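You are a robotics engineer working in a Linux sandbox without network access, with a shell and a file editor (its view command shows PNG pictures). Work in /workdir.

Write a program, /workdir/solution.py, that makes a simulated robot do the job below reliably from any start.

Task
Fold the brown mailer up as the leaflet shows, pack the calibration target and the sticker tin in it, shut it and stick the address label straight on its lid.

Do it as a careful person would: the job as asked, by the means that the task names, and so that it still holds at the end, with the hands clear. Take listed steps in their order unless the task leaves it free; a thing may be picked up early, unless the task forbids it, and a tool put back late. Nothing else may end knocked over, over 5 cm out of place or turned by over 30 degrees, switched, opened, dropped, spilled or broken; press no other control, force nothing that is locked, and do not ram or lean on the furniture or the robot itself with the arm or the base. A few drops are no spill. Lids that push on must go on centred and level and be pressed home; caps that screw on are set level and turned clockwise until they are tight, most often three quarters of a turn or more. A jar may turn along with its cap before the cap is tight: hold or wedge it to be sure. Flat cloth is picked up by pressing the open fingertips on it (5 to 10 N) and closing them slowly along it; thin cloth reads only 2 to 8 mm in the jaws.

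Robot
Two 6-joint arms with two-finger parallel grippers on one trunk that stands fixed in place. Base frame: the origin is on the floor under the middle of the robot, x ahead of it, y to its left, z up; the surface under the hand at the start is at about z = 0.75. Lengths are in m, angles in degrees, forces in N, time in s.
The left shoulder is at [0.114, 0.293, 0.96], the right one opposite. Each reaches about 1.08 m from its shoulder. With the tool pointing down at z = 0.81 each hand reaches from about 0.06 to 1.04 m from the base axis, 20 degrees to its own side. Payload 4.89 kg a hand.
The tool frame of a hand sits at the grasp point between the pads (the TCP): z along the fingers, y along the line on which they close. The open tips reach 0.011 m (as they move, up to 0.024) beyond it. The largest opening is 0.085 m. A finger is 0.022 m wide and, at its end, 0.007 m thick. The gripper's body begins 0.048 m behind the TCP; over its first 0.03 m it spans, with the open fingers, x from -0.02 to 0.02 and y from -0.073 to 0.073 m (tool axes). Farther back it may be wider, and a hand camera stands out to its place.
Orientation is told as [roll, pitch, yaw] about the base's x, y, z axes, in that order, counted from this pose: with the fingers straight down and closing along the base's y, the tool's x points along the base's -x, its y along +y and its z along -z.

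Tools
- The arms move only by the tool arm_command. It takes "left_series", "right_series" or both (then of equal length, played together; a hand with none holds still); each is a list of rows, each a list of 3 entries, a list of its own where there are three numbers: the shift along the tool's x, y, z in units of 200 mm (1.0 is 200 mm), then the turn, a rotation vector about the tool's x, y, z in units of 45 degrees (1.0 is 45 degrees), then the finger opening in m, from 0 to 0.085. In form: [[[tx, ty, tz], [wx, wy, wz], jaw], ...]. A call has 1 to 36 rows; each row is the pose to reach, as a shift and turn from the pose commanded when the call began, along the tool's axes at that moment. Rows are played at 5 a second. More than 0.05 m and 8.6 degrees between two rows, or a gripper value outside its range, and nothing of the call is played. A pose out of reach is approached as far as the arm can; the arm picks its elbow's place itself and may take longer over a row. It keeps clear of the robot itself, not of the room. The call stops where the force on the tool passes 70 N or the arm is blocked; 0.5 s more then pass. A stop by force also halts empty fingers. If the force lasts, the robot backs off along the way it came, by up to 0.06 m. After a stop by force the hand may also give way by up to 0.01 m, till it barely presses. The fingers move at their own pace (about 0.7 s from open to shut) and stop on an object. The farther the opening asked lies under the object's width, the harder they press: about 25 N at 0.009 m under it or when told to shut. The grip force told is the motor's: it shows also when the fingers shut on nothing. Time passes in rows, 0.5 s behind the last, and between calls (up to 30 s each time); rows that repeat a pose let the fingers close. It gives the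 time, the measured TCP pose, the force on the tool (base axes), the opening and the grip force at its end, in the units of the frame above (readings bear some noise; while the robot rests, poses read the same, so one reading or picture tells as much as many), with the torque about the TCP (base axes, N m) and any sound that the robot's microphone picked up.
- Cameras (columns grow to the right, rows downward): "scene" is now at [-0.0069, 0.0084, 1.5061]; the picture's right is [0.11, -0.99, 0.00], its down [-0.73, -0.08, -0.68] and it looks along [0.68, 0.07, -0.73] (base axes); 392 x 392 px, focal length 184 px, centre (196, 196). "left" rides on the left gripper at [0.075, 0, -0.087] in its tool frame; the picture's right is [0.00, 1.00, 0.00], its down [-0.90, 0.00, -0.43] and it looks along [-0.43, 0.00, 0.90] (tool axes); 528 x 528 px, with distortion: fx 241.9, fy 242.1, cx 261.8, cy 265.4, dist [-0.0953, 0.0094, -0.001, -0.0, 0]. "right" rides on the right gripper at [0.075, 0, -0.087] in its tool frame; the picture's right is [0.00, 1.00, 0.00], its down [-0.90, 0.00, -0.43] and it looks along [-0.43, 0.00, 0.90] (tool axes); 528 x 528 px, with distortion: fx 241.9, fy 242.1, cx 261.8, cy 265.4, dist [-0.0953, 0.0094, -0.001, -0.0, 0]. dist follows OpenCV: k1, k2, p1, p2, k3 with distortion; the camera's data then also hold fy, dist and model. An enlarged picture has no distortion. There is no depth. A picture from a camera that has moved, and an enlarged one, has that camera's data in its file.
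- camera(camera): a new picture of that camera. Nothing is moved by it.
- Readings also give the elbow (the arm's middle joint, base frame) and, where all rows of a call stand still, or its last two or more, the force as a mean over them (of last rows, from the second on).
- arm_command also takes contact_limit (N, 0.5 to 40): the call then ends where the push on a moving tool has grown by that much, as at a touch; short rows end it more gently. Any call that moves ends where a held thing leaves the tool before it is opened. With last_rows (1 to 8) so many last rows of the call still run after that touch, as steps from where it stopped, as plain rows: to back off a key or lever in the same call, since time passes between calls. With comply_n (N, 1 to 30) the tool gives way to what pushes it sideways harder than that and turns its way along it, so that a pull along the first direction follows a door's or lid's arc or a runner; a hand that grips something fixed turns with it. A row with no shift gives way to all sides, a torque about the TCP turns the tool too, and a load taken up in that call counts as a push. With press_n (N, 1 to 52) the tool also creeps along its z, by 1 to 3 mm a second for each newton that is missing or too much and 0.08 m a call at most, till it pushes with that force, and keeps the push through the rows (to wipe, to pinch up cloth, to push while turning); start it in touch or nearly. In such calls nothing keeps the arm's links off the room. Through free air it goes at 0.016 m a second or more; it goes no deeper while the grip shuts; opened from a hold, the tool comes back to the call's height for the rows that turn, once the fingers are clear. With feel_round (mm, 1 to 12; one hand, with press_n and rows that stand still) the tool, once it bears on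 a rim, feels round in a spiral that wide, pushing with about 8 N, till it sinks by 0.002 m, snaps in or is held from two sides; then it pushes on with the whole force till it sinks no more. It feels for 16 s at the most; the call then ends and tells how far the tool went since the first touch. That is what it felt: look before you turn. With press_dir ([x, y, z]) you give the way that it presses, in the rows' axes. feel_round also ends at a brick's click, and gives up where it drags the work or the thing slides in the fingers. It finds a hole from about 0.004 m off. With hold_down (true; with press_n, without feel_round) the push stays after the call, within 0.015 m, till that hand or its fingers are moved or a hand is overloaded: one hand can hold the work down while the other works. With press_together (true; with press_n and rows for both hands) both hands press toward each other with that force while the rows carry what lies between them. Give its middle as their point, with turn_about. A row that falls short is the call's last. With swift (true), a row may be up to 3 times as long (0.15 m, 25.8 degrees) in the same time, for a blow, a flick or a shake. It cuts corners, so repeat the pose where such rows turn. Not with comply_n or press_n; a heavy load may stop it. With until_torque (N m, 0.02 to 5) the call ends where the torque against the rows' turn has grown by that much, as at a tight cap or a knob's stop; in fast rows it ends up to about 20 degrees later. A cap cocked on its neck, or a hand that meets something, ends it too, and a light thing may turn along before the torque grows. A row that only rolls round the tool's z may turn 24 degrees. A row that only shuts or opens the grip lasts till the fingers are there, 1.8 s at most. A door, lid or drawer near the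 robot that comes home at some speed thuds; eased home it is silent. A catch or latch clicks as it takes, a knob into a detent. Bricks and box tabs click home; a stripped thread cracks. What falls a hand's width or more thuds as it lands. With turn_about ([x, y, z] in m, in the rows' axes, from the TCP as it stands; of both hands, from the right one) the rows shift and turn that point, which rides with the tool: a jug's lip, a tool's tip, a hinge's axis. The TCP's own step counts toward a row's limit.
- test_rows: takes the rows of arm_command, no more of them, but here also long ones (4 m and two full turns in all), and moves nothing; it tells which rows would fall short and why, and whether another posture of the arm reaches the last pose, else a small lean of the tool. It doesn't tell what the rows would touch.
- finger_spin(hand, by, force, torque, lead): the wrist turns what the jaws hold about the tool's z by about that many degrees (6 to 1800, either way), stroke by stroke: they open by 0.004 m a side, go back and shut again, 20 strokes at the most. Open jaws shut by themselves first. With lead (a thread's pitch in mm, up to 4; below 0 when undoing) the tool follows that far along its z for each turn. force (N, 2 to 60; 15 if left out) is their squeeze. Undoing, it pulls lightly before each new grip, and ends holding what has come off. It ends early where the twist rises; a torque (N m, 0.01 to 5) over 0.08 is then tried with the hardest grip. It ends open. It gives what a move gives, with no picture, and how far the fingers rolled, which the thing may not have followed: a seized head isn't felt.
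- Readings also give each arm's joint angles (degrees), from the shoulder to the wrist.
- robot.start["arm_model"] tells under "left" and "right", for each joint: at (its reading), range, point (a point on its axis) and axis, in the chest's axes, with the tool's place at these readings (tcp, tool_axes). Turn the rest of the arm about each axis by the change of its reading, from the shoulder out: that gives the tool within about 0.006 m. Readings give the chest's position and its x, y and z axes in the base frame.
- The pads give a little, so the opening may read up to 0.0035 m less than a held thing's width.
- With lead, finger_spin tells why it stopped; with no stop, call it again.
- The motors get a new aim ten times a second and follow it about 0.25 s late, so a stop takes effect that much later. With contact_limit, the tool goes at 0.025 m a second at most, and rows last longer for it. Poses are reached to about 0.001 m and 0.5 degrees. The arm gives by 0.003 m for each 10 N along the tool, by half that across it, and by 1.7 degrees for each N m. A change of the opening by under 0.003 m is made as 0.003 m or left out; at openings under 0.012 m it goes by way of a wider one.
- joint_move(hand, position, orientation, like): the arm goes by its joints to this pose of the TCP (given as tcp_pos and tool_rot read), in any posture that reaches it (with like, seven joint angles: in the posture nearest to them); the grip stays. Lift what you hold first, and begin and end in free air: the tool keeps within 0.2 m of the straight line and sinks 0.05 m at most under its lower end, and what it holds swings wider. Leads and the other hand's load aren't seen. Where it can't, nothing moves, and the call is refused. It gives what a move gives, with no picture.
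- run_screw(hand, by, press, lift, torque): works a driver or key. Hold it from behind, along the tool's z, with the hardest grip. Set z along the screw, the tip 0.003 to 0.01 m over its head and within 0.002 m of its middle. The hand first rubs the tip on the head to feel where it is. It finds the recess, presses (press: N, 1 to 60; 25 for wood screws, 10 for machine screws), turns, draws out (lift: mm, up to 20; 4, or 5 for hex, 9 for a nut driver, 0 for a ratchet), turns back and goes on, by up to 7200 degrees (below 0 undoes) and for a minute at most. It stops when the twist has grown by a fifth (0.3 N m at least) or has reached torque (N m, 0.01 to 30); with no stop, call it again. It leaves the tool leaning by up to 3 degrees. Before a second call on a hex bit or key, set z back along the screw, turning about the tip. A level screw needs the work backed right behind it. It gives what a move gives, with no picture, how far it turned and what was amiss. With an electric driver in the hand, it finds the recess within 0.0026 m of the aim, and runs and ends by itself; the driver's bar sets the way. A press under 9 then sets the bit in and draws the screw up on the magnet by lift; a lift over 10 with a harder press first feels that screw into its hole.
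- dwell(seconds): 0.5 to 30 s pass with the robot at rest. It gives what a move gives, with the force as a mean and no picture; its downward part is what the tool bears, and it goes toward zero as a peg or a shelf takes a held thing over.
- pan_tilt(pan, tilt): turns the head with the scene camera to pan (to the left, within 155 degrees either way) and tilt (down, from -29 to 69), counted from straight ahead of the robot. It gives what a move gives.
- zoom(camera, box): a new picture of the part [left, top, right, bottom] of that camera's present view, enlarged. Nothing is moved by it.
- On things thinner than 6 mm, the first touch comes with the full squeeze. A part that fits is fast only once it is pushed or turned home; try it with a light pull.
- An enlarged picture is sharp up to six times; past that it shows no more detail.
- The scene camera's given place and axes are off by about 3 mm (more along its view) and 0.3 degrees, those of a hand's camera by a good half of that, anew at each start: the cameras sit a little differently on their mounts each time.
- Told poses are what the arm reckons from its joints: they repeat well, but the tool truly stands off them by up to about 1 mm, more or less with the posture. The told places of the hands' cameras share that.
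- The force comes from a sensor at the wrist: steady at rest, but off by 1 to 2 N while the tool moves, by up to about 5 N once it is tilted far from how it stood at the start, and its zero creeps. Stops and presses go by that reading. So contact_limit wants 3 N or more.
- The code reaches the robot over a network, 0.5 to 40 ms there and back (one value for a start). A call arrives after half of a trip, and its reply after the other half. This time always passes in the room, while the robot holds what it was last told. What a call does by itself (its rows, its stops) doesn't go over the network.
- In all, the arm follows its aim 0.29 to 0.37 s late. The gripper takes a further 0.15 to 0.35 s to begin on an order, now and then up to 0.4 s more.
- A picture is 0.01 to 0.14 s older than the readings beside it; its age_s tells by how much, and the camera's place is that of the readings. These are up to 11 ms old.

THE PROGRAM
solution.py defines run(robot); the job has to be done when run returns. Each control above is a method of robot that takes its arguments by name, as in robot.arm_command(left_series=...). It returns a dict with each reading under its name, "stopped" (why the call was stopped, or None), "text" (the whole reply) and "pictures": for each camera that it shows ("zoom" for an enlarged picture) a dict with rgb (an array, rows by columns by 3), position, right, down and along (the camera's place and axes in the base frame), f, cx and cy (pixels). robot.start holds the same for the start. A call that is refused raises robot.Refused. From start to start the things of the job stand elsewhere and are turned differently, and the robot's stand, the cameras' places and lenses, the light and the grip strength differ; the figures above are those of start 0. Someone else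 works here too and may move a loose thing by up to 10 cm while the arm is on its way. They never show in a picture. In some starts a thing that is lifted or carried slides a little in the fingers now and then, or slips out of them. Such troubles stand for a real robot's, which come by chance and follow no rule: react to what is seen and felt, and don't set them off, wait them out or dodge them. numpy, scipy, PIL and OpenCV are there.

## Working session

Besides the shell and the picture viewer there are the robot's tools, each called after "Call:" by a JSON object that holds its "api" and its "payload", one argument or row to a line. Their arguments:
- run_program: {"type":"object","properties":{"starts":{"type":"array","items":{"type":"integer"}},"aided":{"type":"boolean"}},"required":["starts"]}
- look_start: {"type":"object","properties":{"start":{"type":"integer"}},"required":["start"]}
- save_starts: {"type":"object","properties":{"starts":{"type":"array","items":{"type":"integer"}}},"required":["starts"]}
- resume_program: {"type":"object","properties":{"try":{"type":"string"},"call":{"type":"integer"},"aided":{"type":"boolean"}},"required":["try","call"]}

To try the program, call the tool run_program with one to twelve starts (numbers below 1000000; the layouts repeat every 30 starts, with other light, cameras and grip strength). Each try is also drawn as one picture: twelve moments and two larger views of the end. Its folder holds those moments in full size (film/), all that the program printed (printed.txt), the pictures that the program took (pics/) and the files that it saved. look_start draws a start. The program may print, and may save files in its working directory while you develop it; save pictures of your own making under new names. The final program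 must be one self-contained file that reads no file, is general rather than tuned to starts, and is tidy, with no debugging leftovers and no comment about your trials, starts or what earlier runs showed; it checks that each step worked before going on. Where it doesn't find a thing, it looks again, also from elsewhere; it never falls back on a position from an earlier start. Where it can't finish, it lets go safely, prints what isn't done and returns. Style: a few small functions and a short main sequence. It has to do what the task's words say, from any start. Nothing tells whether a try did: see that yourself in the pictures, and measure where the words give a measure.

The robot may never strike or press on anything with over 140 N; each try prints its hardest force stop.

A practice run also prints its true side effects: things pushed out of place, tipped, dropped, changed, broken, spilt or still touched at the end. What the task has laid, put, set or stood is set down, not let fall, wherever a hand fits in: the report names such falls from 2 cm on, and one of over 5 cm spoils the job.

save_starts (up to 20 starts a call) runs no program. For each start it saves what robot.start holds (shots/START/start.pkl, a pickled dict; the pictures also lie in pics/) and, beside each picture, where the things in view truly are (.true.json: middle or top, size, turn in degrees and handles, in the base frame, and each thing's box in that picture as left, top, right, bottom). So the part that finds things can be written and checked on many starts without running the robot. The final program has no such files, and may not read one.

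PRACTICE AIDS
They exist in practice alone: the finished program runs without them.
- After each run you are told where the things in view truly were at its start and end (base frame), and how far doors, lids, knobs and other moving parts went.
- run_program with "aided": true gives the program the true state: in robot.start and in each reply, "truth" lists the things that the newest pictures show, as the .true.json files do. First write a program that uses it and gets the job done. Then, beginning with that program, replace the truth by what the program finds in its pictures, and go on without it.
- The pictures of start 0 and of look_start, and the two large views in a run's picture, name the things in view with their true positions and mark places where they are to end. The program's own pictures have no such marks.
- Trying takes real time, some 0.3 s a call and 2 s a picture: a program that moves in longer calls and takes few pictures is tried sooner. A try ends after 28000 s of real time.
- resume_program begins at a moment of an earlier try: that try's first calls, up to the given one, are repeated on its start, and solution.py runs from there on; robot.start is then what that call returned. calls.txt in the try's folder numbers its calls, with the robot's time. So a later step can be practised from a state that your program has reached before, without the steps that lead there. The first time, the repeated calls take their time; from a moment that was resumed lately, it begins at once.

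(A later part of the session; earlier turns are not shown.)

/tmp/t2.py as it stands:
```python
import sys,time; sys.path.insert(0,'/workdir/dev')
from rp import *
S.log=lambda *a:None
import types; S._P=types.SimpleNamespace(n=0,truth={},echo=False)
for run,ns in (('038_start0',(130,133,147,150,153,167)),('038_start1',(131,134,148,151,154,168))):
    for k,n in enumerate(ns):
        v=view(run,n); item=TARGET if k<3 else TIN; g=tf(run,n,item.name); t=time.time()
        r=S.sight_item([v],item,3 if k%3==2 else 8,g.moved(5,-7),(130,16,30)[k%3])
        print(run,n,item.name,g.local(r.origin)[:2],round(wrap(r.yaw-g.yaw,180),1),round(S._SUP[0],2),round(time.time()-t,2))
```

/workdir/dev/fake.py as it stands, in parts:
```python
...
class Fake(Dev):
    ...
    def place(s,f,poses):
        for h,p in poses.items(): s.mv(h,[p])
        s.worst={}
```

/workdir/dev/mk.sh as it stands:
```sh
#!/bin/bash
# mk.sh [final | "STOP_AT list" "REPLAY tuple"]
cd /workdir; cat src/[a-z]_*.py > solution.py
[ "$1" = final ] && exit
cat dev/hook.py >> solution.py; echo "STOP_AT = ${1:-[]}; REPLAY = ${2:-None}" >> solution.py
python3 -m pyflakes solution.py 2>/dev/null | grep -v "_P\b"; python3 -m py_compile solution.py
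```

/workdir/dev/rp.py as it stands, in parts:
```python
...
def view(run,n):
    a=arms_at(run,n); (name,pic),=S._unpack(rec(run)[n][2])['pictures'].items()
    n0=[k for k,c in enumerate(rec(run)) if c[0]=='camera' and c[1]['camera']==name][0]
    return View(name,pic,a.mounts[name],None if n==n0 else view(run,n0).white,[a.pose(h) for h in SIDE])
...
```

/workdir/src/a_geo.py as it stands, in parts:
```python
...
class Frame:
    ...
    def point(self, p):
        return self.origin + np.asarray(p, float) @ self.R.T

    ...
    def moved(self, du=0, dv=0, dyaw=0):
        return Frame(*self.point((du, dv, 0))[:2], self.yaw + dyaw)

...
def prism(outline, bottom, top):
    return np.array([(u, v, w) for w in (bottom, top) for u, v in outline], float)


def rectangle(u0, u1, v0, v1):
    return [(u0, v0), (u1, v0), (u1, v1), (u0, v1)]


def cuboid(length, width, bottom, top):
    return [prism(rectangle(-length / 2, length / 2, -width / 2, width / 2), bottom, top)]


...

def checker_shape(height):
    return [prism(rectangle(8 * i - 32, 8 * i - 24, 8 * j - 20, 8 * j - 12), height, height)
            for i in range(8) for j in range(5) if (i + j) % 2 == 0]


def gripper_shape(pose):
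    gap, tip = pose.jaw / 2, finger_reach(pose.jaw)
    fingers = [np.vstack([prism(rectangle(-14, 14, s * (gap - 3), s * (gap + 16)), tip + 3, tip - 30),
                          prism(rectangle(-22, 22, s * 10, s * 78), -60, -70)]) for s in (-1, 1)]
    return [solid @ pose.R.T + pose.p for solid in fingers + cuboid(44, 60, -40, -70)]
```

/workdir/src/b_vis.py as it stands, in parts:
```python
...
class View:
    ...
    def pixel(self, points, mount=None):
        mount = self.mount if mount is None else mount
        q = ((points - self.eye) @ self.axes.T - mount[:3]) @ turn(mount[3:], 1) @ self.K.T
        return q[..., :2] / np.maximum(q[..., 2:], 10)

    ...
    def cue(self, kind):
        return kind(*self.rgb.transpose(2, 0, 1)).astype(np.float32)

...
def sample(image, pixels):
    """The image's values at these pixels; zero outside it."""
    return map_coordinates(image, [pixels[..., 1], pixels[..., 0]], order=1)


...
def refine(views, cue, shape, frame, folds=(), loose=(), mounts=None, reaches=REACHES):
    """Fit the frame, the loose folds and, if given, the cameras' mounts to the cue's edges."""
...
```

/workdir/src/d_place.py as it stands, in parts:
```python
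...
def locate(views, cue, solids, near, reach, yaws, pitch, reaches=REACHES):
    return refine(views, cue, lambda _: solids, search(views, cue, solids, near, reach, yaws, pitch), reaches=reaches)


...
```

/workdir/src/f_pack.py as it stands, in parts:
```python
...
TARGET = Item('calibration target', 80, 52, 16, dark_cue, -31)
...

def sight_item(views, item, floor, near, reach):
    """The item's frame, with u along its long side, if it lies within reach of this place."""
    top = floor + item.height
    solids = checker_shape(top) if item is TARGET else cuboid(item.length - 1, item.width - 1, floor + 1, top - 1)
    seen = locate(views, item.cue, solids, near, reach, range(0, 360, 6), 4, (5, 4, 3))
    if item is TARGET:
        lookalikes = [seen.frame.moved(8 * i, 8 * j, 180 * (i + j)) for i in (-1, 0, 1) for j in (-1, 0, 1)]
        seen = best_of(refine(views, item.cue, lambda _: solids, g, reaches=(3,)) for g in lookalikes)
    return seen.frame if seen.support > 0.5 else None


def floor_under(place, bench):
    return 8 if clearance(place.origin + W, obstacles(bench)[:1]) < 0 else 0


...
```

```bash
cd /workdir; python3 - <<'E'
p='src/f_pack.py'; s=open(p).read()
old=s[s.index('def sight_item'):s.index('def floor_under')]
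new='''def settle_checker(views, g, top):
    """The pattern looks much the same when turned or shifted by whole squares; take the placing that fits all of it."""
    centres, signs = zip(*[((u + 4, v + 4, top), 1 if dark else -1) for u, v, dark in SQUARES])
    images = [(view, view.cue(dark_cue)) for view in views]
    placings = [g.moved(u, v, yaw) for u in range(-24, 25, 4) for v in range(-24, 25, 4) for yaw in range(0, 360, 90)]
    return max(placings, key=lambda p: sum(sample(image, view.pixel(p.point(centres))) @ signs for view, image in images))


def sight_item(views, item, floor, near, reach):
    """The item's frame, with u along its long side, if it lies within reach of this place."""
    top = floor + item.height
    solids = checker_shape(top) if item is TARGET else cuboid(item.length - 1, item.width - 1, floor + 1, top - 1)
    seen = locate(views, item.cue, solids, near, reach, range(0, 180, 6), 4, (5, 4, 3))
    if item is TARGET:
        seen = refine(views, item.cue, lambda _: solids, settle_checker(views, seen.frame, top), reaches=(3, 3))
    return seen.frame if seen.support > 0.5 else None


'''
open(p,'w').write(s.replace(old,new))
p='src/a_geo.py'; s=open(p).read()
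old=s[s.index('def checker_shape'):s.index('def gripper_shape')]
new='''SQUARES = [(8 * i - 32, 8 * j - 20, (i + j) % 2 == 0) for i in range(8) for j in range(5)]


def checker_shape(height):
    return [prism(rectangle(u, u + 8, v, v + 8), height, height) for u, v, dark in SQUARES if dark]


'''
open(p,'w').write(s.replace(old,new))
E
OMP_NUM_THREADS=1 python3 /tmp/t2.py; dev/mk.sh
```

```text
038_start0 130 calibration target [-0.8  1.4] 0.2 0.94 2.96
038_start0 133 calibration target [-2.  -0.6] 0.2 0.97 0.31
038_start0 147 calibration target [-0.9 -0.9] -0.0 0.94 0.43
038_start0 150 sticker tin [-0.6  0.2] 0.0 0.8 1.08
038_start0 153 sticker tin [-2.5 -1.7] 0.2 0.79 0.07
038_start0 167 sticker tin [-2.6 -1. ] 0.3 0.65 0.12
038_start1 131 calibration target [-0.3 -0.3] 0.4 0.94 2.65
038_start1 134 calibration target [0.6 0.1] 0.3 0.97 0.33
038_start1 148 calibration target [0.9 0.3] 0.5 0.94 0.39
038_start1 151 sticker tin [-0.  -1.5] 0.1 0.91 1.36
038_start1 154 sticker tin [ 1.7 -0.3] 0.3 0.87 0.08
038_start1 168 sticker tin [0.9 0.2] 0.6 0.78 0.12
```

Call:
{"api": "run_program", "payload": {
  "starts": [2,3,10,11,12,13,14,18],
  "aided": true
}}

```text
start 2: the program ran to its end; ended at 480 s after 237 calls; force stops 0; side effects: none; picture: runs/039_start2/film.png
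truly, at the start (base frame, m): brown mailer middle [0.719, -0.059, 0.751], turned -121.0 degrees; calibration target middle [0.738, 0.283, 0.766], turned 179.0 degrees; brown mailer inside top [0.722, -0.061, 0.753], turned -121.0 degrees; sticker tin middle [0.729, 0.198, 0.766], turned 167.0 degrees; address label middle [0.692, -0.36, 0.825], turned -60.0 degrees; label feeder middle [0.745, -0.33, 0.787], turned -60.0 degrees; brown mailer right inner wall middle [0.626, -0.215, 0.751], turned to -0.0 degrees (shut 90.0, open 0.0); kitting board middle [0.734, 0.245, 0.754], turned 174.0 degrees; brown mailer right wall top middle [0.642, -0.188, 0.751], turned to -0.0 degrees (shut 90.0, open 0.0); brown mailer right back ear middle [0.732, -0.192, 0.751], turned to 0.0 degrees (shut 90.0, open 0.0); brown mailer right outer wall middle [0.659, -0.16, 0.751], turned to -0.0 degrees (shut 90.0, open 0.0); brown mailer right lid wing middle [0.806, -0.225, 0.751], turned to 0.0 degrees (shut 90.0, open 0.0); brown mailer left front ear middle [0.706, 0.073, 0.751], turned to -0.0 degrees (shut 90.0, open 0.0); brown mailer right front ear middle [0.596, -0.111, 0.751], turned to -0.0 degrees (shut 90.0, open 0.0); brown mailer front wall middle [0.65, -0.018, 0.751], turned to 0.0 degrees (shut 90.0, open 0.0); brown mailer left inner wall middle [0.812, 0.096, 0.751], turned to -0.0 degrees (shut 90.0, open 0.0)
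truly, at the end (base frame, m): address label middle [0.605, -0.066, 0.809], turned -89.0 degrees; brown mailer right wall top middle [0.605, -0.132, 0.81], turned to 84.2 degrees (shut 90.0, open 0.0); brown mailer left wall top middle [0.602, 0.038, 0.809], turned to 94.7 degrees (shut 90.0, open 0.0); brown mailer right lid wing middle [0.606, -0.122, 0.786], turned to 96.0 degrees (shut 90.0, open 0.0); brown mailer left lid wing middle [0.603, 0.028, 0.786], turned to 96.0 degrees (shut 90.0, open 0.0); brown mailer right outer wall middle [0.605, -0.135, 0.781], turned to 89.5 degrees (shut 90.0, open 0.0); brown mailer left outer wall middle [0.602, 0.042, 0.781], turned to 89.5 degrees (shut 90.0, open 0.0); brown mailer right inner wall middle [0.605, -0.128, 0.782], turned to 95.1 degrees (shut 90.0, open 0.0); brown mailer left inner wall middle [0.602, 0.035, 0.781], turned to 84.6 degrees (shut 90.0, open 0.0); brown mailer lid middle [0.604, -0.047, 0.807], turned to 91.5 degrees (shut 90.0, open 0.0); brown mailer back wall middle [0.654, -0.046, 0.781], turned to 91.2 degrees (shut 90.0, open 0.0); brown mailer front wall middle [0.551, -0.048, 0.78], turned to 89.3 degrees (shut 90.0, open 0.0); brown mailer tuck flap middle [0.554, -0.048, 0.779], turned to 88.0 degrees (shut 90.0, open 0.0); label feeder middle [0.745, -0.33, 0.787], turned -60.0 degrees; kitting board middle [0.734, 0.245, 0.754], turned 174.0 degrees
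truly, parts that move: brown mailer right inner wall turns from 90 (shut) to 0 (open) degrees: -0 at the start, -0 to 109.2 on the way, 95.1 at the end; brown mailer right wall top turns from 90 (shut) to 0 (open) degrees: -0 at the start, -0.9 to 95.9 on the way, 84.2 at the end; brown mailer right back ear turns from 90 (shut) to 0 (open) degrees: 0 at the start, -28.8 to 153.4 on the way, 89.5 at the end; brown mailer right outer wall turns from 90 (shut) to 0 (open) degrees: -0 at the start, -0 to 90.4 on the way, 89.5 at the end; brown mailer right lid wing turns from 90 (shut) to 0 (open) degrees: 0 at the start, 0 to 168.1 on the way, 96 at the end; brown mailer left front ear turns from 90 (shut) to 0 (open) degrees: -0 at the start, -7.2 to 114.4 on the way, 89.4 at the end; brown mailer right front ear turns from 90 (shut) to 0 (open) degrees: -0 at the start, -7.2 to 110.4 on the way, 89.4 at the end; brown mailer front wall turns from 90 (shut) to 0 (open) degrees: 0 at the start, -0.8 to 138.3 on the way, 89.3 at the end

start 3: the program ran to its end; ended at 478 s after 237 calls; force stops 0; side effects: none; picture: runs/039_start3/film.png
truly, at the start (base frame, m): brown mailer middle [0.606, 0.056, 0.751], turned -73.0 degrees; calibration target middle [0.691, 0.407, 0.766], turned -141.0 degrees; brown mailer inside top [0.61, 0.057, 0.753], turned -73.0 degrees; sticker tin middle [0.74, 0.336, 0.766], turned -153.0 degrees; address label middle [0.618, -0.344, 0.825], turned -100.0 degrees; brown mailer right front ear middle [0.562, -0.07, 0.751], turned to -0.0 degrees (shut 90.0, open 0.0); brown mailer right outer wall middle [0.64, -0.057, 0.751], turned to -0.0 degrees (shut 90.0, open 0.0); brown mailer right wall top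 middle [0.65, -0.088, 0.751], turned to -0.0 degrees (shut 90.0, open 0.0); brown mailer right inner wall middle [0.659, -0.118, 0.751], turned to -0.0 degrees (shut 90.0, open 0.0); brown mailer front wall middle [0.53, 0.032, 0.751], turned to 0.0 degrees (shut 90.0, open 0.0); brown mailer left inner wall middle [0.554, 0.229, 0.751], turned to -0.0 degrees (shut 90.0, open 0.0); brown mailer right back ear middle [0.713, -0.024, 0.751], turned to 0.0 degrees (shut 90.0, open 0.0); brown mailer left wall top middle [0.563, 0.199, 0.751], turned to -0.0 degrees (shut 90.0, open 0.0); kitting board middle [0.713, 0.375, 0.754], turned -146.0 degrees; brown mailer left outer wall middle [0.573, 0.168, 0.751], turned to -0.0 degrees (shut 90.0, open 0.0); brown mailer back wall middle [0.684, 0.079, 0.751], turned to -0.0 degrees (shut 90.0, open 0.0)
truly, at the end (base frame, m): address label middle [0.552, 0.037, 0.809], turned -90.0 degrees; brown mailer right wall top middle [0.551, -0.028, 0.81], turned to 89.2 degrees (shut 90.0, open 0.0); brown mailer left wall top middle [0.551, 0.143, 0.81], turned to 90.3 degrees (shut 90.0, open 0.0); brown mailer right lid wing middle [0.553, -0.017, 0.786], turned to 96.9 degrees (shut 90.0, open 0.0); brown mailer left lid wing middle [0.552, 0.132, 0.786], turned to 95.7 degrees (shut 90.0, open 0.0); brown mailer right outer wall middle [0.551, -0.031, 0.781], turned to 89.5 degrees (shut 90.0, open 0.0); brown mailer left outer wall middle [0.551, 0.146, 0.781], turned to 89.5 degrees (shut 90.0, open 0.0); brown mailer right inner wall middle [0.551, -0.024, 0.781], turned to 90.1 degrees (shut 90.0, open 0.0); brown mailer left inner wall middle [0.551, 0.139, 0.781], turned to 89.0 degrees (shut 90.0, open 0.0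); brown mailer lid middle [0.551, 0.057, 0.807], turned to 91.5 degrees (shut 90.0, open 0.0); brown mailer back wall middle [0.602, 0.058, 0.781], turned to 91.1 degrees (shut 90.0, open 0.0); brown mailer front wall middle [0.499, 0.057, 0.78], turned to 89.3 degrees (shut 90.0, open 0.0); brown mailer tuck flap middle [0.502, 0.057, 0.779], turned to 88.0 degrees (shut 90.0, open 0.0); kitting board middle [0.713, 0.376, 0.754], turned -146.0 degrees; label feeder middle [0.678, -0.355, 0.787], turned -100.0 degrees
truly, parts that move: brown mailer right front ear turns from 90 (shut) to 0 (open) degrees: -0 at the start, -9.3 to 118 on the way, 89.4 at the end; brown mailer right outer wall turns from 90 (shut) to 0 (open) degrees: -0 at the start, -0 to 90.4 on the way, 89.5 at the end; brown mailer right wall top turns from 90 (shut) to 0 (open) degrees: -0 at the start, -0.8 to 96.5 on the way, 89.2 at the end; brown mailer right inner wall turns from 90 (shut) to 0 (open) degrees: -0 at the start, -0 to 109.4 on the way, 90.1 at the end; brown mailer front wall turns from 90 (shut) to 0 (open) degrees: 0 at the start, -1 to 139.3 on the way, 89.3 at the end; brown mailer left inner wall turns from 90 (shut) to 0 (open) degrees: -0 at the start, -0 to 99.8 on the way, 89 at the end; brown mailer right back ear turns from 90 (shut) to 0 (open) degrees: 0 at the start, -29.4 to 155.1 on the way, 89.4 at the end; brown mailer left wall top turns from 90 (shut) to 0 (open) degrees: -0 at the start, -0 to 98.2 on the way, 90.3 at the end

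start 10: the program ran to its end; ended at 172 s after 75 calls; force stops 1, the hardest at 70 N; side effects: none; picture: runs/039_start10/film.png
truly, at the start (base frame, m): brown mailer middle [0.723, -0.086, 0.751], turned -124.0 degrees; calibration target middle [0.744, 0.297, 0.766], turned 120.0 degrees; brown mailer inside top [0.726, -0.088, 0.753], turned -124.0 degrees; sticker tin middle [0.666, 0.261, 0.766], turned 108.0 degrees; address label middle [0.69, -0.391, 0.825], turned -63.0 degrees; kitting board middle [0.709, 0.281, 0.754], turned 115.0 degrees; brown mailer right inner wall middle [0.623, -0.237, 0.751], turned to -0.0 degrees (shut 90.0, open 0.0); brown mailer right wall top middle [0.64, -0.211, 0.751], turned to -0.0 degrees (shut 90.0, open 0.0); brown mailer right front ear middle [0.598, -0.132, 0.751], turned to -0.0 degrees (shut 90.0, open 0.0); brown mailer right outer wall middle [0.658, -0.184, 0.751], turned to -0.0 degrees (shut 90.0, open 0.0); brown mailer left front ear middle [0.716, 0.047, 0.751], turned to -0.0 degrees (shut 90.0, open 0.0); brown mailer right back ear middle [0.729, -0.219, 0.751], turned to 0.0 degrees (shut 90.0, open 0.0); label feeder middle [0.744, -0.362, 0.787], turned -63.0 degrees; brown mailer front wall middle [0.656, -0.042, 0.751], turned to 0.0 degrees (shut 90.0, open 0.0); brown mailer right lid wing middle [0.802, -0.256, 0.751], turned to 0.0 degrees (shut 90.0, open 0.0); brown mailer left outer wall middle [0.788, 0.012, 0.751], turned to -0.0 degrees (shut 90.0, open 0.0)
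truly, at the end (base frame, m): brown mailer middle [0.615, -0.045, 0.751], turned -90.0 degrees; calibration target middle [0.744, 0.297, 0.766], turned 120.0 degrees; brown mailer inside top [0.619, -0.045, 0.753], turned -90.0 degrees; sticker tin middle [0.666, 0.261, 0.766], turned 108.0 degrees; address label middle [0.69, -0.391, 0.825], turned -63.0 degrees; brown mailer right lid wing middle [0.689, -0.144, 0.857], turned to 0.0 degrees (shut 90.0, open 0.0); brown mailer tuck flap middle [0.706, -0.046, 0.93], turned to -0.1 degrees (shut 90.0, open 0.0); brown mailer left lid wing middle [0.69, 0.053, 0.857], turned to 0.8 degrees (shut 90.0, open 0.0); brown mailer lid middle [0.69, -0.046, 0.857], turned to 0.5 degrees (shut 90.0, open 0.0); brown mailer left front ear middle [0.581, 0.041, 0.782], turned to 85.6 degrees (shut 90.0, open 0.0); brown mailer front wall middle [0.559, -0.045, 0.78], turned to 80.2 degrees (shut 90.0, open 0.0); brown mailer left back ear middle [0.651, 0.041, 0.783], turned to 87.3 degrees (shut 90.0, open 0.0); brown mailer right back ear middle [0.677, -0.152, 0.777], turned to -11.8 degrees (shut 90.0, open 0.0); label feeder middle [0.744, -0.362, 0.787], turned -63.0 degrees; brown mailer back wall middle [0.673, -0.045, 0.78], turned to 77.3 degrees (shut 90.0, open 0.0); brown mailer right inner wall middle [0.614, -0.227, 0.752], turned to 0.8 degrees (shut 90.0, open 0.0)
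truly, parts that move: brown mailer right inner wall turns from 90 (shut) to 0 (open) degrees: -0 at the start, -0 to 1 on the way, 0.8 at the end; brown mailer right wall top turns from 90 (shut) to 0 (open) degrees: -0 at the start, -0.9 to -0 on the way, -0.8 at the end; brown mailer right front ear turns from 90 (shut) to 0 (open) degrees: -0 at the start, -9.4 to -0 on the way, -0.7 at the end; brown mailer right outer wall turns from 90 (shut) to 0 (open) degrees: -0 at the start, -0 to 0.2 on the way, 0.1 at the end; brown mailer left front ear turns from 90 (shut) to 0 (open) degrees: -0 at the start, -9.4 to 112.5 on the way, 85.6 at the end; brown mailer right back ear turns from 90 (shut) to 0 (open) degrees: 0 at the start, -27.8 to 0.1 on the way, -11.8 at the end; brown mailer front wall turns from 90 (shut) to 0 (open) degrees: 0 at the start, -0.6 to 139.3 on the way, 80.2 at the end; brown mailer right lid wing turns from 90 (shut) to 0 (open) degrees: 0 at the start, 0 to 0 on the way, 0 at the end

start 11: the program ran to its end; ended at 113 s after 87 calls; force stops 2, the hardest at 70 N; side effects: none; picture: runs/039_start11/film.png
truly, at the start (base frame, m): brown mailer middle [0.554, 0.001, 0.751], turned -53.0 degrees; calibration target middle [0.544, 0.431, 0.766], turned -99.0 degrees; brown mailer inside top [0.557, 0.003, 0.753], turned -53.0 degrees; sticker tin middle [0.628, 0.41, 0.766], turned -111.0 degrees; address label middle [0.486, -0.265, 0.825], turned -80.0 degrees; kitting board middle [0.581, 0.422, 0.754], turned -104.0 degrees; brown mailer right front ear middle [0.555, -0.133, 0.751], turned to -0.0 degrees (shut 90.0, open 0.0); brown mailer right outer wall middle [0.624, -0.093, 0.751],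 turned to -0.0 degrees (shut 90.0, open 0.0); brown mailer front wall middle [0.49, -0.047, 0.751], turned to 0.0 degrees (shut 90.0, open 0.0); label feeder middle [0.546, -0.254, 0.787], turned -80.0 degrees; brown mailer right wall top middle [0.644, -0.119, 0.751], turned to -0.0 degrees (shut 90.0, open 0.0); brown mailer right inner wall middle [0.663, -0.144, 0.751], turned to -0.0 degrees (shut 90.0, open 0.0); brown mailer right back ear middle [0.681, -0.037, 0.751], turned to 0.0 degrees (shut 90.0, open 0.0); brown mailer back wall middle [0.618, 0.049, 0.751], turned to -0.0 degrees (shut 90.0, open 0.0); table scale tare button middle [0.694, 0.72, 0.769], slid to -0.0 (shut 0.0, open 0.002); brown mailer left front ear middle [0.426, 0.039, 0.751], turned to -0.0 degrees (shut 90.0, open 0.0)
truly, at the end (base frame, m): brown mailer middle [0.417, 0.095, 0.751], turned -91.0 degrees; calibration target middle [0.544, 0.431, 0.766], turned -99.0 degrees; brown mailer inside top [0.421, 0.094, 0.753], turned -91.0 degrees; sticker tin middle [0.628, 0.41, 0.766], turned -111.0 degrees; address label middle [0.486, -0.265, 0.825], turned -80.0 degrees; brown mailer back wall middle [0.498, 0.093, 0.751], turned to -0.0 degrees (shut 90.0, open 0.0); brown mailer front wall middle [0.337, 0.096, 0.751], turned to -0.0 degrees (shut 90.0, open 0.0); brown mailer right front ear middle [0.336, -0.011, 0.752], turned to 0.0 degrees (shut 90.0, open 0.0); brown mailer right back ear middle [0.494, -0.015, 0.752], turned to 0.0 degrees (shut 90.0, open 0.0); brown mailer right outer wall middle [0.415, -0.023, 0.751], turned to -0.0 degrees (shut 90.0, open 0.0); brown mailer lid middle [0.577, 0.091, 0.751], turned to -0.0 degrees (shut 90.0, open 0.0); brown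 mailer left back ear middle [0.498, 0.2, 0.752], turned to 0.0 degrees (shut 90.0, open 0.0); brown mailer left outer wall middle [0.42, 0.212, 0.752], turned to 0.0 degrees (shut 90.0, open 0.0); brown mailer right wall top middle [0.414, -0.055, 0.752], turned to 0.0 degrees (shut 90.0, open 0.0); brown mailer right lid wing middle [0.575, -0.007, 0.752], turned to 0.0 degrees (shut 90.0, open 0.0); brown mailer left front ear middle [0.34, 0.204, 0.751], turned to -0.8 degrees (shut 90.0, open 0.0)
truly, parts that move: brown mailer right front ear turns from 90 (shut) to 0 (open) degrees: -0 at the start, -0 to -0 on the way, 0 at the end; brown mailer right outer wall turns from 90 (shut) to 0 (open) degrees: -0 at the start, -0 to -0 on the way, -0 at the end; brown mailer front wall turns from 90 (shut) to 0 (open) degrees: 0 at the start, 0 to 0 on the way, -0 at the end; brown mailer right wall top turns from 90 (shut) to 0 (open) degrees: -0 at the start, -0 to -0 on the way, 0 at the end; brown mailer right inner wall turns from 90 (shut) to 0 (open) degrees: -0 at the start, -0 to -0 on the way, 0 at the end; brown mailer right back ear turns from 90 (shut) to 0 (open) degrees: 0 at the start, 0 to 0 on the way, 0 at the end; brown mailer back wall turns from 90 (shut) to 0 (open) degrees: -0 at the start, -0 to -0 on the way, -0 at the end; table scale tare button slides from 0 (shut) to 2 (open) mm: -0 at the start, -0 to -0 on the way, -0 at the end

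start 12: the program ran to its end; ended at 56 s after 31 calls; force stops 1, the hardest at 70 N; side effects: none; picture: runs/039_start12/film.png
truly, at the start (base frame, m): brown mailer middle [0.64, 0.171, 0.751], turned -131.0 degrees; calibration target middle [0.634, 0.509, 0.766], turned 109.0 degrees; brown mailer inside top [0.643, 0.168, 0.753], turned -131.0 degrees; sticker tin middle [0.551, 0.488, 0.766], turned 97.0 degrees; address label middle [0.533, -0.278, 0.825], turned -70.0 degrees; brown mailer right inner wall middle [0.522, 0.033, 0.751], turned to -0.0 degrees (shut 90.0, open 0.0); brown mailer right wall top middle [0.542, 0.057, 0.751], turned to -0.0 degrees (shut 90.0, open 0.0); brown mailer right outer wall middle [0.563, 0.081, 0.751], turned to -0.0 degrees (shut 90.0, open 0.0); brown mailer right back ear middle [0.63, 0.038, 0.751], turned to 0.0 degrees (shut 90.0, open 0.0); kitting board middle [0.597, 0.5, 0.754], turned 104.0 degrees; brown mailer right lid wing middle [0.697, -0.008, 0.751], turned to 0.0 degrees (shut 90.0, open 0.0); brown mailer right front ear middle [0.51, 0.141, 0.751], turned to -0.0 degrees (shut 90.0, open 0.0); brown mailer back wall middle [0.701, 0.118, 0.751], turned to -0.0 degrees (shut 90.0, open 0.0); brown mailer lid middle [0.761, 0.067, 0.751], turned to -0.0 degrees (shut 90.0, open 0.0); brown mailer front wall middle [0.579, 0.223, 0.751], turned to 0.0 degrees (shut 90.0, open 0.0); label feeder middle [0.591, -0.258, 0.787], turned -70.0 degrees
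truly, at the end (base frame, m): brown mailer middle [0.48, 0.085, 0.752], turned -89.0 degrees; calibration target middle [0.634, 0.509, 0.766], turned 109.0 degrees; brown mailer inside top [0.484, 0.085, 0.753], turned -89.0 degrees; sticker tin middle [0.551, 0.488, 0.766], turned 97.0 degrees; address label middle [0.533, -0.278, 0.825], turned -70.0 degrees; brown mailer back wall middle [0.56, 0.086, 0.752], turned to 0.1 degrees (shut 90.0, open 0.0); brown mailer front wall middle [0.399, 0.084, 0.752], turned to 0.9 degrees (shut 90.0, open 0.0); brown mailer right front ear middle [0.402, -0.024, 0.752], turned to 0.0 degrees (shut 90.0, open 0.0); brown mailer right outer wall middle [0.481, -0.033, 0.752], turned to -0.0 degrees (shut 90.0, open 0.0); brown mailer right back ear middle [0.56, -0.021, 0.752], turned to 0.1 degrees (shut 90.0, open 0.0); brown mailer left back ear middle [0.557, 0.193, 0.752], turned to 0.0 degrees (shut 90.0, open 0.0); brown mailer left outer wall middle [0.478, 0.202, 0.752], turned to 0.0 degrees (shut 90.0, open 0.0); brown mailer lid middle [0.639, 0.087, 0.752], turned to 0.3 degrees (shut 90.0, open 0.0); brown mailer right wall top middle [0.482, -0.065, 0.752], turned to 0.0 degrees (shut 90.0, open 0.0); brown mailer left front ear middle [0.399, 0.191, 0.752], turned to -0.8 degrees (shut 90.0, open 0.0); brown mailer right lid wing middle [0.641, -0.011, 0.752], turned to 0.0 degrees (shut 90.0, open 0.0)
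truly, parts that move: brown mailer right inner wall turns from 90 (shut) to 0 (open) degrees: -0 at the start, -0 to -0 on the way, -0 at the end; brown mailer right wall top turns from 90 (shut) to 0 (open) degrees: -0 at the start, -0 to -0 on the way, 0 at the end; brown mailer right outer wall turns from 90 (shut) to 0 (open) degrees: -0 at the start, -0 to 0.1 on the way, -0 at the end; brown mailer right back ear turns from 90 (shut) to 0 (open) degrees: 0 at the start, 0 to 0.1 on the way, 0.1 at the end; brown mailer right lid wing turns from 90 (shut) to 0 (open) degrees: 0 at the start, 0 to 0 on the way, 0 at the end; brown mailer right front ear turns from 90 (shut) to 0 (open) degrees: -0 at the start, -0 to -0 on the way, 0 at the end; brown mailer back wall turns from 90 (shut) to 0 (open) degrees: -0 at the start, -0 to 0.1 on the way, 0.1 at the end; brown mailer lid turns from 90 (shut) to 0 (open) degrees: -0 at the start, -0 to 0.3 on the way, 0.3 at the end

start 13: the program ran to its end; ended at 490 s after 246 calls; force stops 0; side effects: none; picture: runs/039_start13/film.png
truly, at the start (base frame, m): brown mailer middle [0.609, 0.066, 0.751], turned -160.0 degrees; calibration target middle [0.73, 0.447, 0.766], turned -178.0 degrees; brown mailer inside top [0.61, 0.062, 0.753], turned -160.0 degrees; sticker tin middle [0.725, 0.361, 0.766], turned 170.0 degrees; address label middle [0.517, -0.327, 0.825], turned -103.0 degrees; brown mailer right lid wing middle [0.571, -0.118, 0.751], turned to 0.0 degrees (shut 90.0, open 0.0); brown mailer lid middle [0.663, -0.084, 0.751], turned to -0.0 degrees (shut 90.0, open 0.0); brown mailer tuck flap middle [0.689, -0.155, 0.751], turned to -0.0 degrees (shut 90.0, open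 0.0); brown mailer right back ear middle [0.535, -0.045, 0.751], turned to 0.0 degrees (shut 90.0, open 0.0); brown mailer back wall middle [0.636, -0.01, 0.751], turned to -0.0 degrees (shut 90.0, open 0.0); label feeder middle [0.576, -0.341, 0.787], turned -103.0 degrees; kitting board middle [0.727, 0.409, 0.754], turned 177.0 degrees; brown mailer left lid wing middle [0.755, -0.051, 0.751], turned to 0.0 degrees (shut 90.0, open 0.0); brown mailer right outer wall middle [0.498, 0.026, 0.751], turned to -0.0 degrees (shut 90.0, open 0.0); brown mailer right wall top middle [0.468, 0.014, 0.751], turned to -0.0 degrees (shut 90.0, open 0.0); brown mailer left back ear middle [0.736, 0.028, 0.751], turned to 0.0 degrees (shut 90.0, open 0.0)
truly, at the end (base frame, m): address label middle [0.506, 0.039, 0.809], turned -90.0 degrees; brown mailer right wall top middle [0.507, -0.027, 0.81], turned to 87.3 degrees (shut 90.0, open 0.0); brown mailer left wall top middle [0.505, 0.143, 0.81], turned to 86.8 degrees (shut 90.0, open 0.0); brown mailer right lid wing middle [0.508, -0.017, 0.786], turned to 96.3 degrees (shut 90.0, open 0.0); brown mailer right outer wall middle [0.507, -0.03, 0.781], turned to 89.5 degrees (shut 90.0, open 0.0); brown mailer right inner wall middle [0.507, -0.023, 0.782], turned to 92.0 degrees (shut 90.0, open 0.0); brown mailer left lid wing middle [0.506, 0.133, 0.786], turned to 94.6 degrees (shut 90.0, open 0.0); brown mailer left outer wall middle [0.505, 0.147, 0.781], turned to 89.5 degrees (shut 90.0, open 0.0); brown mailer left inner wall middle [0.505, 0.139, 0.782], turned to 92.5 degrees (shut 90.0, open 0.0); brown mailer lid middle [0.506, 0.058, 0.807], turned to 91.5 degrees (shut 90.0, open 0.0); brown mailer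 front wall middle [0.454, 0.058, 0.78], turned to 89.3 degrees (shut 90.0, open 0.0); brown mailer back wall middle [0.557, 0.059, 0.781], turned to 91.2 degrees (shut 90.0, open 0.0); brown mailer tuck flap middle [0.457, 0.058, 0.779], turned to 88.0 degrees (shut 90.0, open 0.0); label feeder middle [0.576, -0.341, 0.787], turned -103.0 degrees; kitting board middle [0.727, 0.409, 0.754], turned 177.0 degrees
truly, parts that move: brown mailer right lid wing turns from 90 (shut) to 0 (open) degrees: 0 at the start, 0 to 169.3 on the way, 96.3 at the end; brown mailer lid turns from 90 (shut) to 0 (open) degrees: -0 at the start, -0.5 to 91.5 on the way, 91.5 at the end; brown mailer tuck flap turns from 90 (shut) to 0 (open) degrees: -0 at the start, -0.1 to 106 on the way, 88 at the end; brown mailer right back ear turns from 90 (shut) to 0 (open) degrees: 0 at the start, -30.5 to 155.8 on the way, 89.4 at the end; brown mailer back wall turns from 90 (shut) to 0 (open) degrees: -0 at the start, -0 to 149 on the way, 91.2 at the end; brown mailer left lid wing turns from 90 (shut) to 0 (open) degrees: 0 at the start, 0 to 165.9 on the way, 94.6 at the end; brown mailer right outer wall turns from 90 (shut) to 0 (open) degrees: -0 at the start, -0 to 90.4 on the way, 89.5 at the end; brown mailer right wall top turns from 90 (shut) to 0 (open) degrees: -0 at the start, -0.9 to 98.1 on the way, 87.3 at the end

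start 14: the program ran to its end; ended at 499 s after 249 calls; force stops 0; side effects: none; picture: runs/039_start14/film.png
truly, at the start (base frame, m): brown mailer middle [0.686, 0.135, 0.751], turned 45.0 degrees; calibration target middle [0.798, 0.499, 0.766], turned -175.0 degrees; brown mailer inside top [0.683, 0.138, 0.753], turned 45.0 degrees; sticker tin middle [0.798, 0.413, 0.766], turned 173.0 degrees; address label middle [0.624, -0.158, 0.825], turned -102.0 degrees; label feeder middle [0.684, -0.17, 0.787], turned -102.0 degrees; brown mailer left front ear middle [0.666, 0.003, 0.751], turned to -0.0 degrees (shut 90.0, open 0.0); brown mailer left inner wall middle [0.558, 0.007, 0.751], turned to -0.0 degrees (shut 90.0, open 0.0); brown mailer left wall top middle [0.58, 0.029, 0.751], turned to -0.0 degrees (shut 90.0, open 0.0); brown mailer left outer wall middle [0.603, 0.052, 0.751], turned to -0.0 degrees (shut 90.0, open 0.0); brown mailer right lid wing middle [0.641, 0.318, 0.751], turned to 0.0 degrees (shut 90.0, open 0.0); brown mailer tuck flap middle [0.519, 0.301, 0.751], turned to -0.0 degrees (shut 90.0, open 0.0); brown mailer front wall middle [0.742, 0.079, 0.751], turned to 0.0 degrees (shut 90.0, open 0.0); brown mailer left back ear middle [0.554, 0.115, 0.751], turned to 0.0 degrees (shut 90.0, open 0.0); brown mailer lid middle [0.572, 0.248, 0.751], turned to -0.0 degrees (shut 90.0, open 0.0); brown mailer right back ear middle [0.705, 0.267, 0.751], turned to 0.0 degrees (shut 90.0, open 0.0)
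truly, at the end (base frame, m): address label middle [0.597, 0.17, 0.809], turned -89.0 degrees; brown mailer right wall top middle [0.599, 0.105, 0.81], turned to 82.7 degrees (shut 90.0, open 0.0); brown mailer left wall top middle [0.595, 0.275, 0.81], turned to 84.0 degrees (shut 90.0, open 0.0); brown mailer right lid wing middle [0.6, 0.116, 0.786], turned to 97.3 degrees (shut 90.0, open 0.0); brown mailer right outer wall middle [0.599, 0.101, 0.781], turned to 89.6 degrees (shut 90.0, open 0.0); brown mailer left lid wing middle [0.596, 0.265, 0.786], turned to 94.9 degrees (shut 90.0, open 0.0); brown mailer right inner wall middle [0.599, 0.108, 0.782], turned to 96.5 degrees (shut 90.0, open 0.0); brown mailer left outer wall middle [0.595, 0.278, 0.781], turned to 89.5 degrees (shut 90.0, open 0.0); brown mailer left inner wall middle [0.595, 0.271, 0.782], turned to 95.2 degrees (shut 90.0, open 0.0); brown mailer lid middle [0.597, 0.19, 0.807], turned to 91.5 degrees (shut 90.0, open 0.0); brown mailer back wall middle [0.648, 0.191, 0.781], turned to 91.2 degrees (shut 90.0, open 0.0); brown mailer front wall middle [0.545, 0.189, 0.78], turned to 89.3 degrees (shut 90.0, open 0.0); brown mailer tuck flap middle [0.548, 0.189, 0.779], turned to 88.0 degrees (shut 90.0, open 0.0); label feeder middle [0.684, -0.17, 0.787], turned -102.0 degrees; kitting board middle [0.798, 0.461, 0.754], turned -180.0 degrees
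truly, parts that move: brown mailer left front ear turns from 90 (shut) to 0 (open) degrees: -0 at the start, -7.1 to 114.9 on the way, 89.4 at the end; brown mailer left inner wall turns from 90 (shut) to 0 (open) degrees: -0 at the start, -0 to 101.1 on the way, 95.2 at the end; brown mailer left wall top turns from 90 (shut) to 0 (open) degrees: -0 at the start, -0 to 98.2 on the way, 84 at the end; brown mailer left outer wall turns from 90 (shut) to 0 (open) degrees: -0 at the start, -0 to 90.4 on the way, 89.5 at the end; brown mailer right lid wing turns from 90 (shut) to 0 (open) degrees: 0 at the start, 0 to 170.3 on the way, 97.3 at the end; brown mailer tuck flap turns from 90 (shut) to 0 (open) degrees: -0 at the start, -0.1 to 105.2 on the way, 88 at the end; brown mailer front wall turns from 90 (shut) to 0 (open) degrees: 0 at the start, -0.2 to 138.2 on the way, 89.3 at the end; brown mailer left back ear turns from 90 (shut) to 0 (open) degrees: 0 at the start, -39.2 to 154.2 on the way, 89.5 at the end

start 18: the program ran to its end; ended at 475 s after 236 calls; force stops 0; side effects: none; picture: runs/039_start18/film.png
truly, at the start (base frame, m): brown mailer middle [0.744, 0.084, 0.751], turned -59.0 degrees; calibration target middle [0.661, 0.41, 0.766], turned -108.0 degrees; brown mailer inside top [0.748, 0.086, 0.753], turned -59.0 degrees; sticker tin middle [0.74, 0.377, 0.766], turned -120.0 degrees; address label middle [0.687, -0.222, 0.825], turned -76.0 degrees; kitting board middle [0.696, 0.395, 0.754], turned -113.0 degrees; label feeder middle [0.746, -0.207, 0.787], turned -76.0 degrees; brown mailer left inner wall middle [0.651, 0.239, 0.751], turned to -0.0 degrees (shut 90.0, open 0.0); brown mailer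 left wall top middle [0.667, 0.212, 0.751], turned to -0.0 degrees (shut 90.0, open 0.0); brown mailer left back ear middle [0.756, 0.217, 0.751], turned to 0.0 degrees (shut 90.0, open 0.0); brown mailer left outer wall middle [0.684, 0.185, 0.751], turned to -0.0 degrees (shut 90.0, open 0.0); brown mailer right front ear middle [0.732, -0.049, 0.751], turned to -0.0 degrees (shut 90.0, open 0.0); brown mailer left lid wing middle [0.83, 0.251, 0.751], turned to 0.0 degrees (shut 90.0, open 0.0); brown mailer right inner wall middle [0.838, -0.071, 0.751], turned to -0.0 degrees (shut 90.0, open 0.0); brown mailer left front ear middle [0.621, 0.135, 0.751], turned to -0.0 degrees (shut 90.0, open 0.0); brown mailer right wall top middle [0.822, -0.044, 0.751], turned to -0.0 degrees (shut 90.0, open 0.0)
truly, at the end (base frame, m): address label middle [0.605, 0.072, 0.809], turned -91.0 degrees; brown mailer right wall top middle [0.605, 0.005, 0.81], turned to 87.1 degrees (shut 90.0, open 0.0); brown mailer left wall top middle [0.604, 0.176, 0.81], turned to 86.2 degrees (shut 90.0, open 0.0); brown mailer right lid wing middle [0.606, 0.015, 0.786], turned to 95.4 degrees (shut 90.0, open 0.0); brown mailer left lid wing middle [0.606, 0.165, 0.786], turned to 95.3 degrees (shut 90.0, open 0.0); brown mailer right outer wall middle [0.605, 0.002, 0.781], turned to 89.5 degrees (shut 90.0, open 0.0); brown mailer left outer wall middle [0.604, 0.179, 0.781], turned to 89.5 degrees (shut 90.0, open 0.0); brown mailer right inner wall middle [0.605, 0.009, 0.782], turned to 92.2 degrees (shut 90.0, open 0.0); brown mailer left inner wall middle [0.604, 0.172, 0.782], turned to 93.1 degrees (shut 90.0, open 0.0); brown mailer lid middle [0.605, 0.09, 0.807],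 turned to 91.5 degrees (shut 90.0, open 0.0); brown mailer front wall middle [0.553, 0.09, 0.78], turned to 89.3 degrees (shut 90.0, open 0.0); brown mailer tuck flap middle [0.556, 0.09, 0.779], turned to 88.0 degrees (shut 90.0, open 0.0); brown mailer back wall middle [0.656, 0.09, 0.781], turned to 91.2 degrees (shut 90.0, open 0.0); label feeder middle [0.746, -0.207, 0.787], turned -76.0 degrees; kitting board middle [0.696, 0.395, 0.754], turned -113.0 degrees
truly, parts that move: brown mailer left inner wall turns from 90 (shut) to 0 (open) degrees: -0 at the start, -0 to 109.7 on the way, 93.1 at the end; brown mailer left wall top turns from 90 (shut) to 0 (open) degrees: -0 at the start, -0 to 98.3 on the way, 86.2 at the end; brown mailer left back ear turns from 90 (shut) to 0 (open) degrees: 0 at the start, -28.7 to 152.9 on the way, 89.4 at the end; brown mailer left outer wall turns from 90 (shut) to 0 (open) degrees: -0 at the start, -0 to 90.4 on the way, 89.5 at the end; brown mailer right front ear turns from 90 (shut) to 0 (open) degrees: -0 at the start, -11 to 110.4 on the way, 89.4 at the end; brown mailer left lid wing turns from 90 (shut) to 0 (open) degrees: 0 at the start, 0 to 166.9 on the way, 95.3 at the end; brown mailer right inner wall turns from 90 (shut) to 0 (open) degrees: -0 at the start, -0 to 109.8 on the way, 92.2 at the end; brown mailer left front ear turns from 90 (shut) to 0 (open) degrees: -0 at the start, -11 to 113.8 on the way, 89.4 at the end
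```

```bash
cd /workdir; for s in 10 11 12; do echo "== $s"; cut -c1-200 runs/039_start$s/log.txt; done; grep -h -E "PRINT|click|F\[" runs/039_start{2,3,13,14,18}/log.txt | cut -c1-160
```

```text
== 10
#0 0s survey
   #4 feeder (741.6,-363.7,297.1) err(0.4,-2.9,0.1) sup 0.64
   edge 591.0 -90.0 board (709.3,280.9,114.9) err(-0.2,-0.2,-0.1) blank (722.9,-86.4,236.3) err(0.3,0.1,0.3) [ 0.07 -0.    1.44  0.03 -0.14 -0.06] [1.36 0.04 6.46 0.03 0.02 0.01]
#8 10s bring_to_station
   #12 mailer (723.7,-86.9,236.3) err(0.3,1.1,0.3) sup 0.90 | 
   #16 mailer (723.5,-86.0,237.0) err(-0.2,0.4,1.0) sup 0.65 | 
#16 20s slide_blank
   #24 mailer (616.5,-45.1,-91.4) err(1.1,-0.4,-0.4) sup 0.92 | 
#24 39s raise_front_wall
   #27 stopped in row 3 (left hand): the force on the tool changed by as much
#31 64s crease_back_wall
   #35 stopped in row 3 (left hand): the force on the tool changed by as much
   #44 mailer (616.6,-47.0,-91.7) err(1.0,0.6,0.3) sup 0.95 front=81 back=32 lid=4 | front80 back35
#44 90s raise_back_wall
   #47 stopped in row 3 (right hand): the force on the tool changed by as muc
   #58 mailer (611.9,-46.3,-91.3) err(0.4,-3.1,-0.3) sup 0.73 front=87 back=79 lid=10 | Rbe-12 front80 back87 Lbe-12
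#61 133s fold_ears left
   #68 mailer (611.8,-47.1,-90.0) err(1.1,-0.2,-0.0) sup 0.90 front=87 back=73 lid=3 | Lfe86 Rbe-12 front90 back76 Lbe87
#72 164s fold_ears right
   #73 stopped in row 16 (right hand): the force on the tool passed its limit
PRINT Stopped because the arm was stopped: stopped in row 16 (right hand): the force on the tool passed its limit at 70 N (the readings are from after the stop); the commanded pose is now the measured
#73 167s let_go
end #75 172s real 206s cpu 11s | Lfe86 Rbe-12 front80 back77 Lbe87
== 11
#0 0s survey
   #4 feeder (544.8,-252.1,279.9) err(-2.1,-0.9,-0.1) sup 0.57
   edge 393.0 -89.6 board (579.9,417.4,76.1) err(4.7,0.1,0.1) blank (552.8,0.2,307.2) err(-0.1,-1.4,0.2) [-0.58 -0.09  4.45  0.17  0.36 -0.06] [ 0.32 -0.63  2.23  0.1   0.1  -0.25]
#8 11s bring_to_station
   #12 mailer (551.9,0.4,307.2) err(-0.8,-2.1,0.2) sup 0.94 | 
   #16 mailer (552.0,-0.4,307.8) err(-0.1,-2.4,0.8) sup 0.79 | 
#16 21s slide_blank
   #19 stopped in row 3 (left hand): the force on the tool changed by as much
   #24 mailer (552.2,0.2,307.2) err(-0.4,-2.0,0.2) sup 0.95 | 
   #28 mailer (552.0,-0.6,307.9) err(0.1,-2.5,0.9) sup 0.77 | 
#28 34s slide_blank
   #31 stopped in row 3 (left hand): the force on the tool changed by as much
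   #36 mailer (552.0,0.3,307.1) err(-0.7,-2.0,0.1) sup 0.95 | 
   #40 mailer (551.8,-0.2,307.9) err(-0.4,-2.5,0.9) sup 0.80 | 
#40 47s slide_blank
   #43 stopped in row 3 (left hand): the force on the tool changed by as much
   #48 mailer (552.0,0.2,307.2) err(-0.6,-2.1,0.2) sup 0.95 | 
   #52 mailer (552.1,-0.7,307.8) err(0.2,-2.5,0.8) sup 0.79 | 
#52 60s slide_blank
   #55 stopped in row 3 (left hand): the force on the tool passed its limit a
   #60 mailer (552.1,0.4,307.2) err(-0.6,-1.8,0.2) sup 0.95 | 
   #64 mailer (552.1,-0.5,307.9) err(0.0,-2.5,0.9) sup 0.78 | 
#64 74s slide_blank
   #67 stopped in row 3 (left hand): the force on the tool passed its limit a
   #72 mailer (551.9,0.2,307.1) err(-0.6,-2.2,0.1) sup 0.95 | 
   #76 mailer (552.0,-0.6,307.9) err(0.1,-2.5,0.9) sup 0.77 | 
#76 87s slide_blank
   #84 mailer (414.7,93.9,-91.1) err(1.1,-2.2,-0.1) sup 0.88 | 
#84 105s raise_front_wall
   #85  right hand out of reach, approached as far as the arm can: r
PRINT Stopped because the arm was stopped: a pose is out of reach. Not done: fold the mailer, pack the calibration target, pack the sticker tin, shut the lid, stick the label on.
#85 108s let_go
end #87 113s real 133s cpu 15s | 
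== 12
#0 0s survey
   #4 feeder (589.8,-257.9,289.7) err(-0.5,-1.1,-0.3) sup 0.69
   edge 441.0 -89.8 board (593.9,500.8,104.5) err(1.6,2.9,0.5) blank (639.0,171.1,229.6) err(0.6,-0.8,0.6) [-0.29  6.36  4.7   0.57 -0.12 -0.03] [ 0.93  4.25  0.24  0.54  0.25 -0.35]
#8 12s bring_to_station
   #12 mailer (640.4,171.3,229.7) err(-0.4,0.1,0.7) sup 0.95 | 
   #16 mailer (640.8,168.6,229.8) err(1.3,2.2,0.8) sup 0.80 | 
#16 21s slide_blank
   #24 mailer (464.9,85.9,-90.7) err(-0.9,-0.2,0.3) sup 0.86 | 
#24 42s raise_front_wall
   #27 stopped in row 3 (left hand): the force on the tool changed by as much
   #29 stopped in row 3 (left hand): the force on the tool passed its limit a
PRINT Stopped because the arm was stopped: stopped in row 3 (left hand): the force on the tool passed its limit at 70 N (the readings are from after the stop); the commanded pose is now the measured o
#29 50s let_go
end #31 56s real 73s cpu 8s | 
   #97 stopped in row 4 (right hand): the force on the tool changed by as muc heard: click
   #114 stopped in row 2 (left hand): the held thing left the tool; the comman heard: click
PRINT The mailer is folded, packed, shut and labelled.
   #97 stopped in row 4 (right hand): the force on the tool changed by as muc heard: click
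   #117  heard: click
PRINT The mailer is folded, packed, shut and labelled.
   #100 stopped in row 4 (right hand): the force on the tool changed by as muc heard: click
   #124 stopped in row 4 (left hand): the force on the tool changed by as much heard: click
PRINT The mailer is folded, packed, shut and labelled.
   #109 stopped in row 4 (right hand): the force on the tool changed by as muc heard: click
   #129  heard: click
PRINT The mailer is folded, packed, shut and labelled.
   #97 stopped in row 4 (right hand): the force on the tool changed by as muc heard: click
   #120 stopped in row 4 (left hand): the force on the tool changed by as much heard: click
PRINT The mailer is folded, packed, shut and labelled.
```

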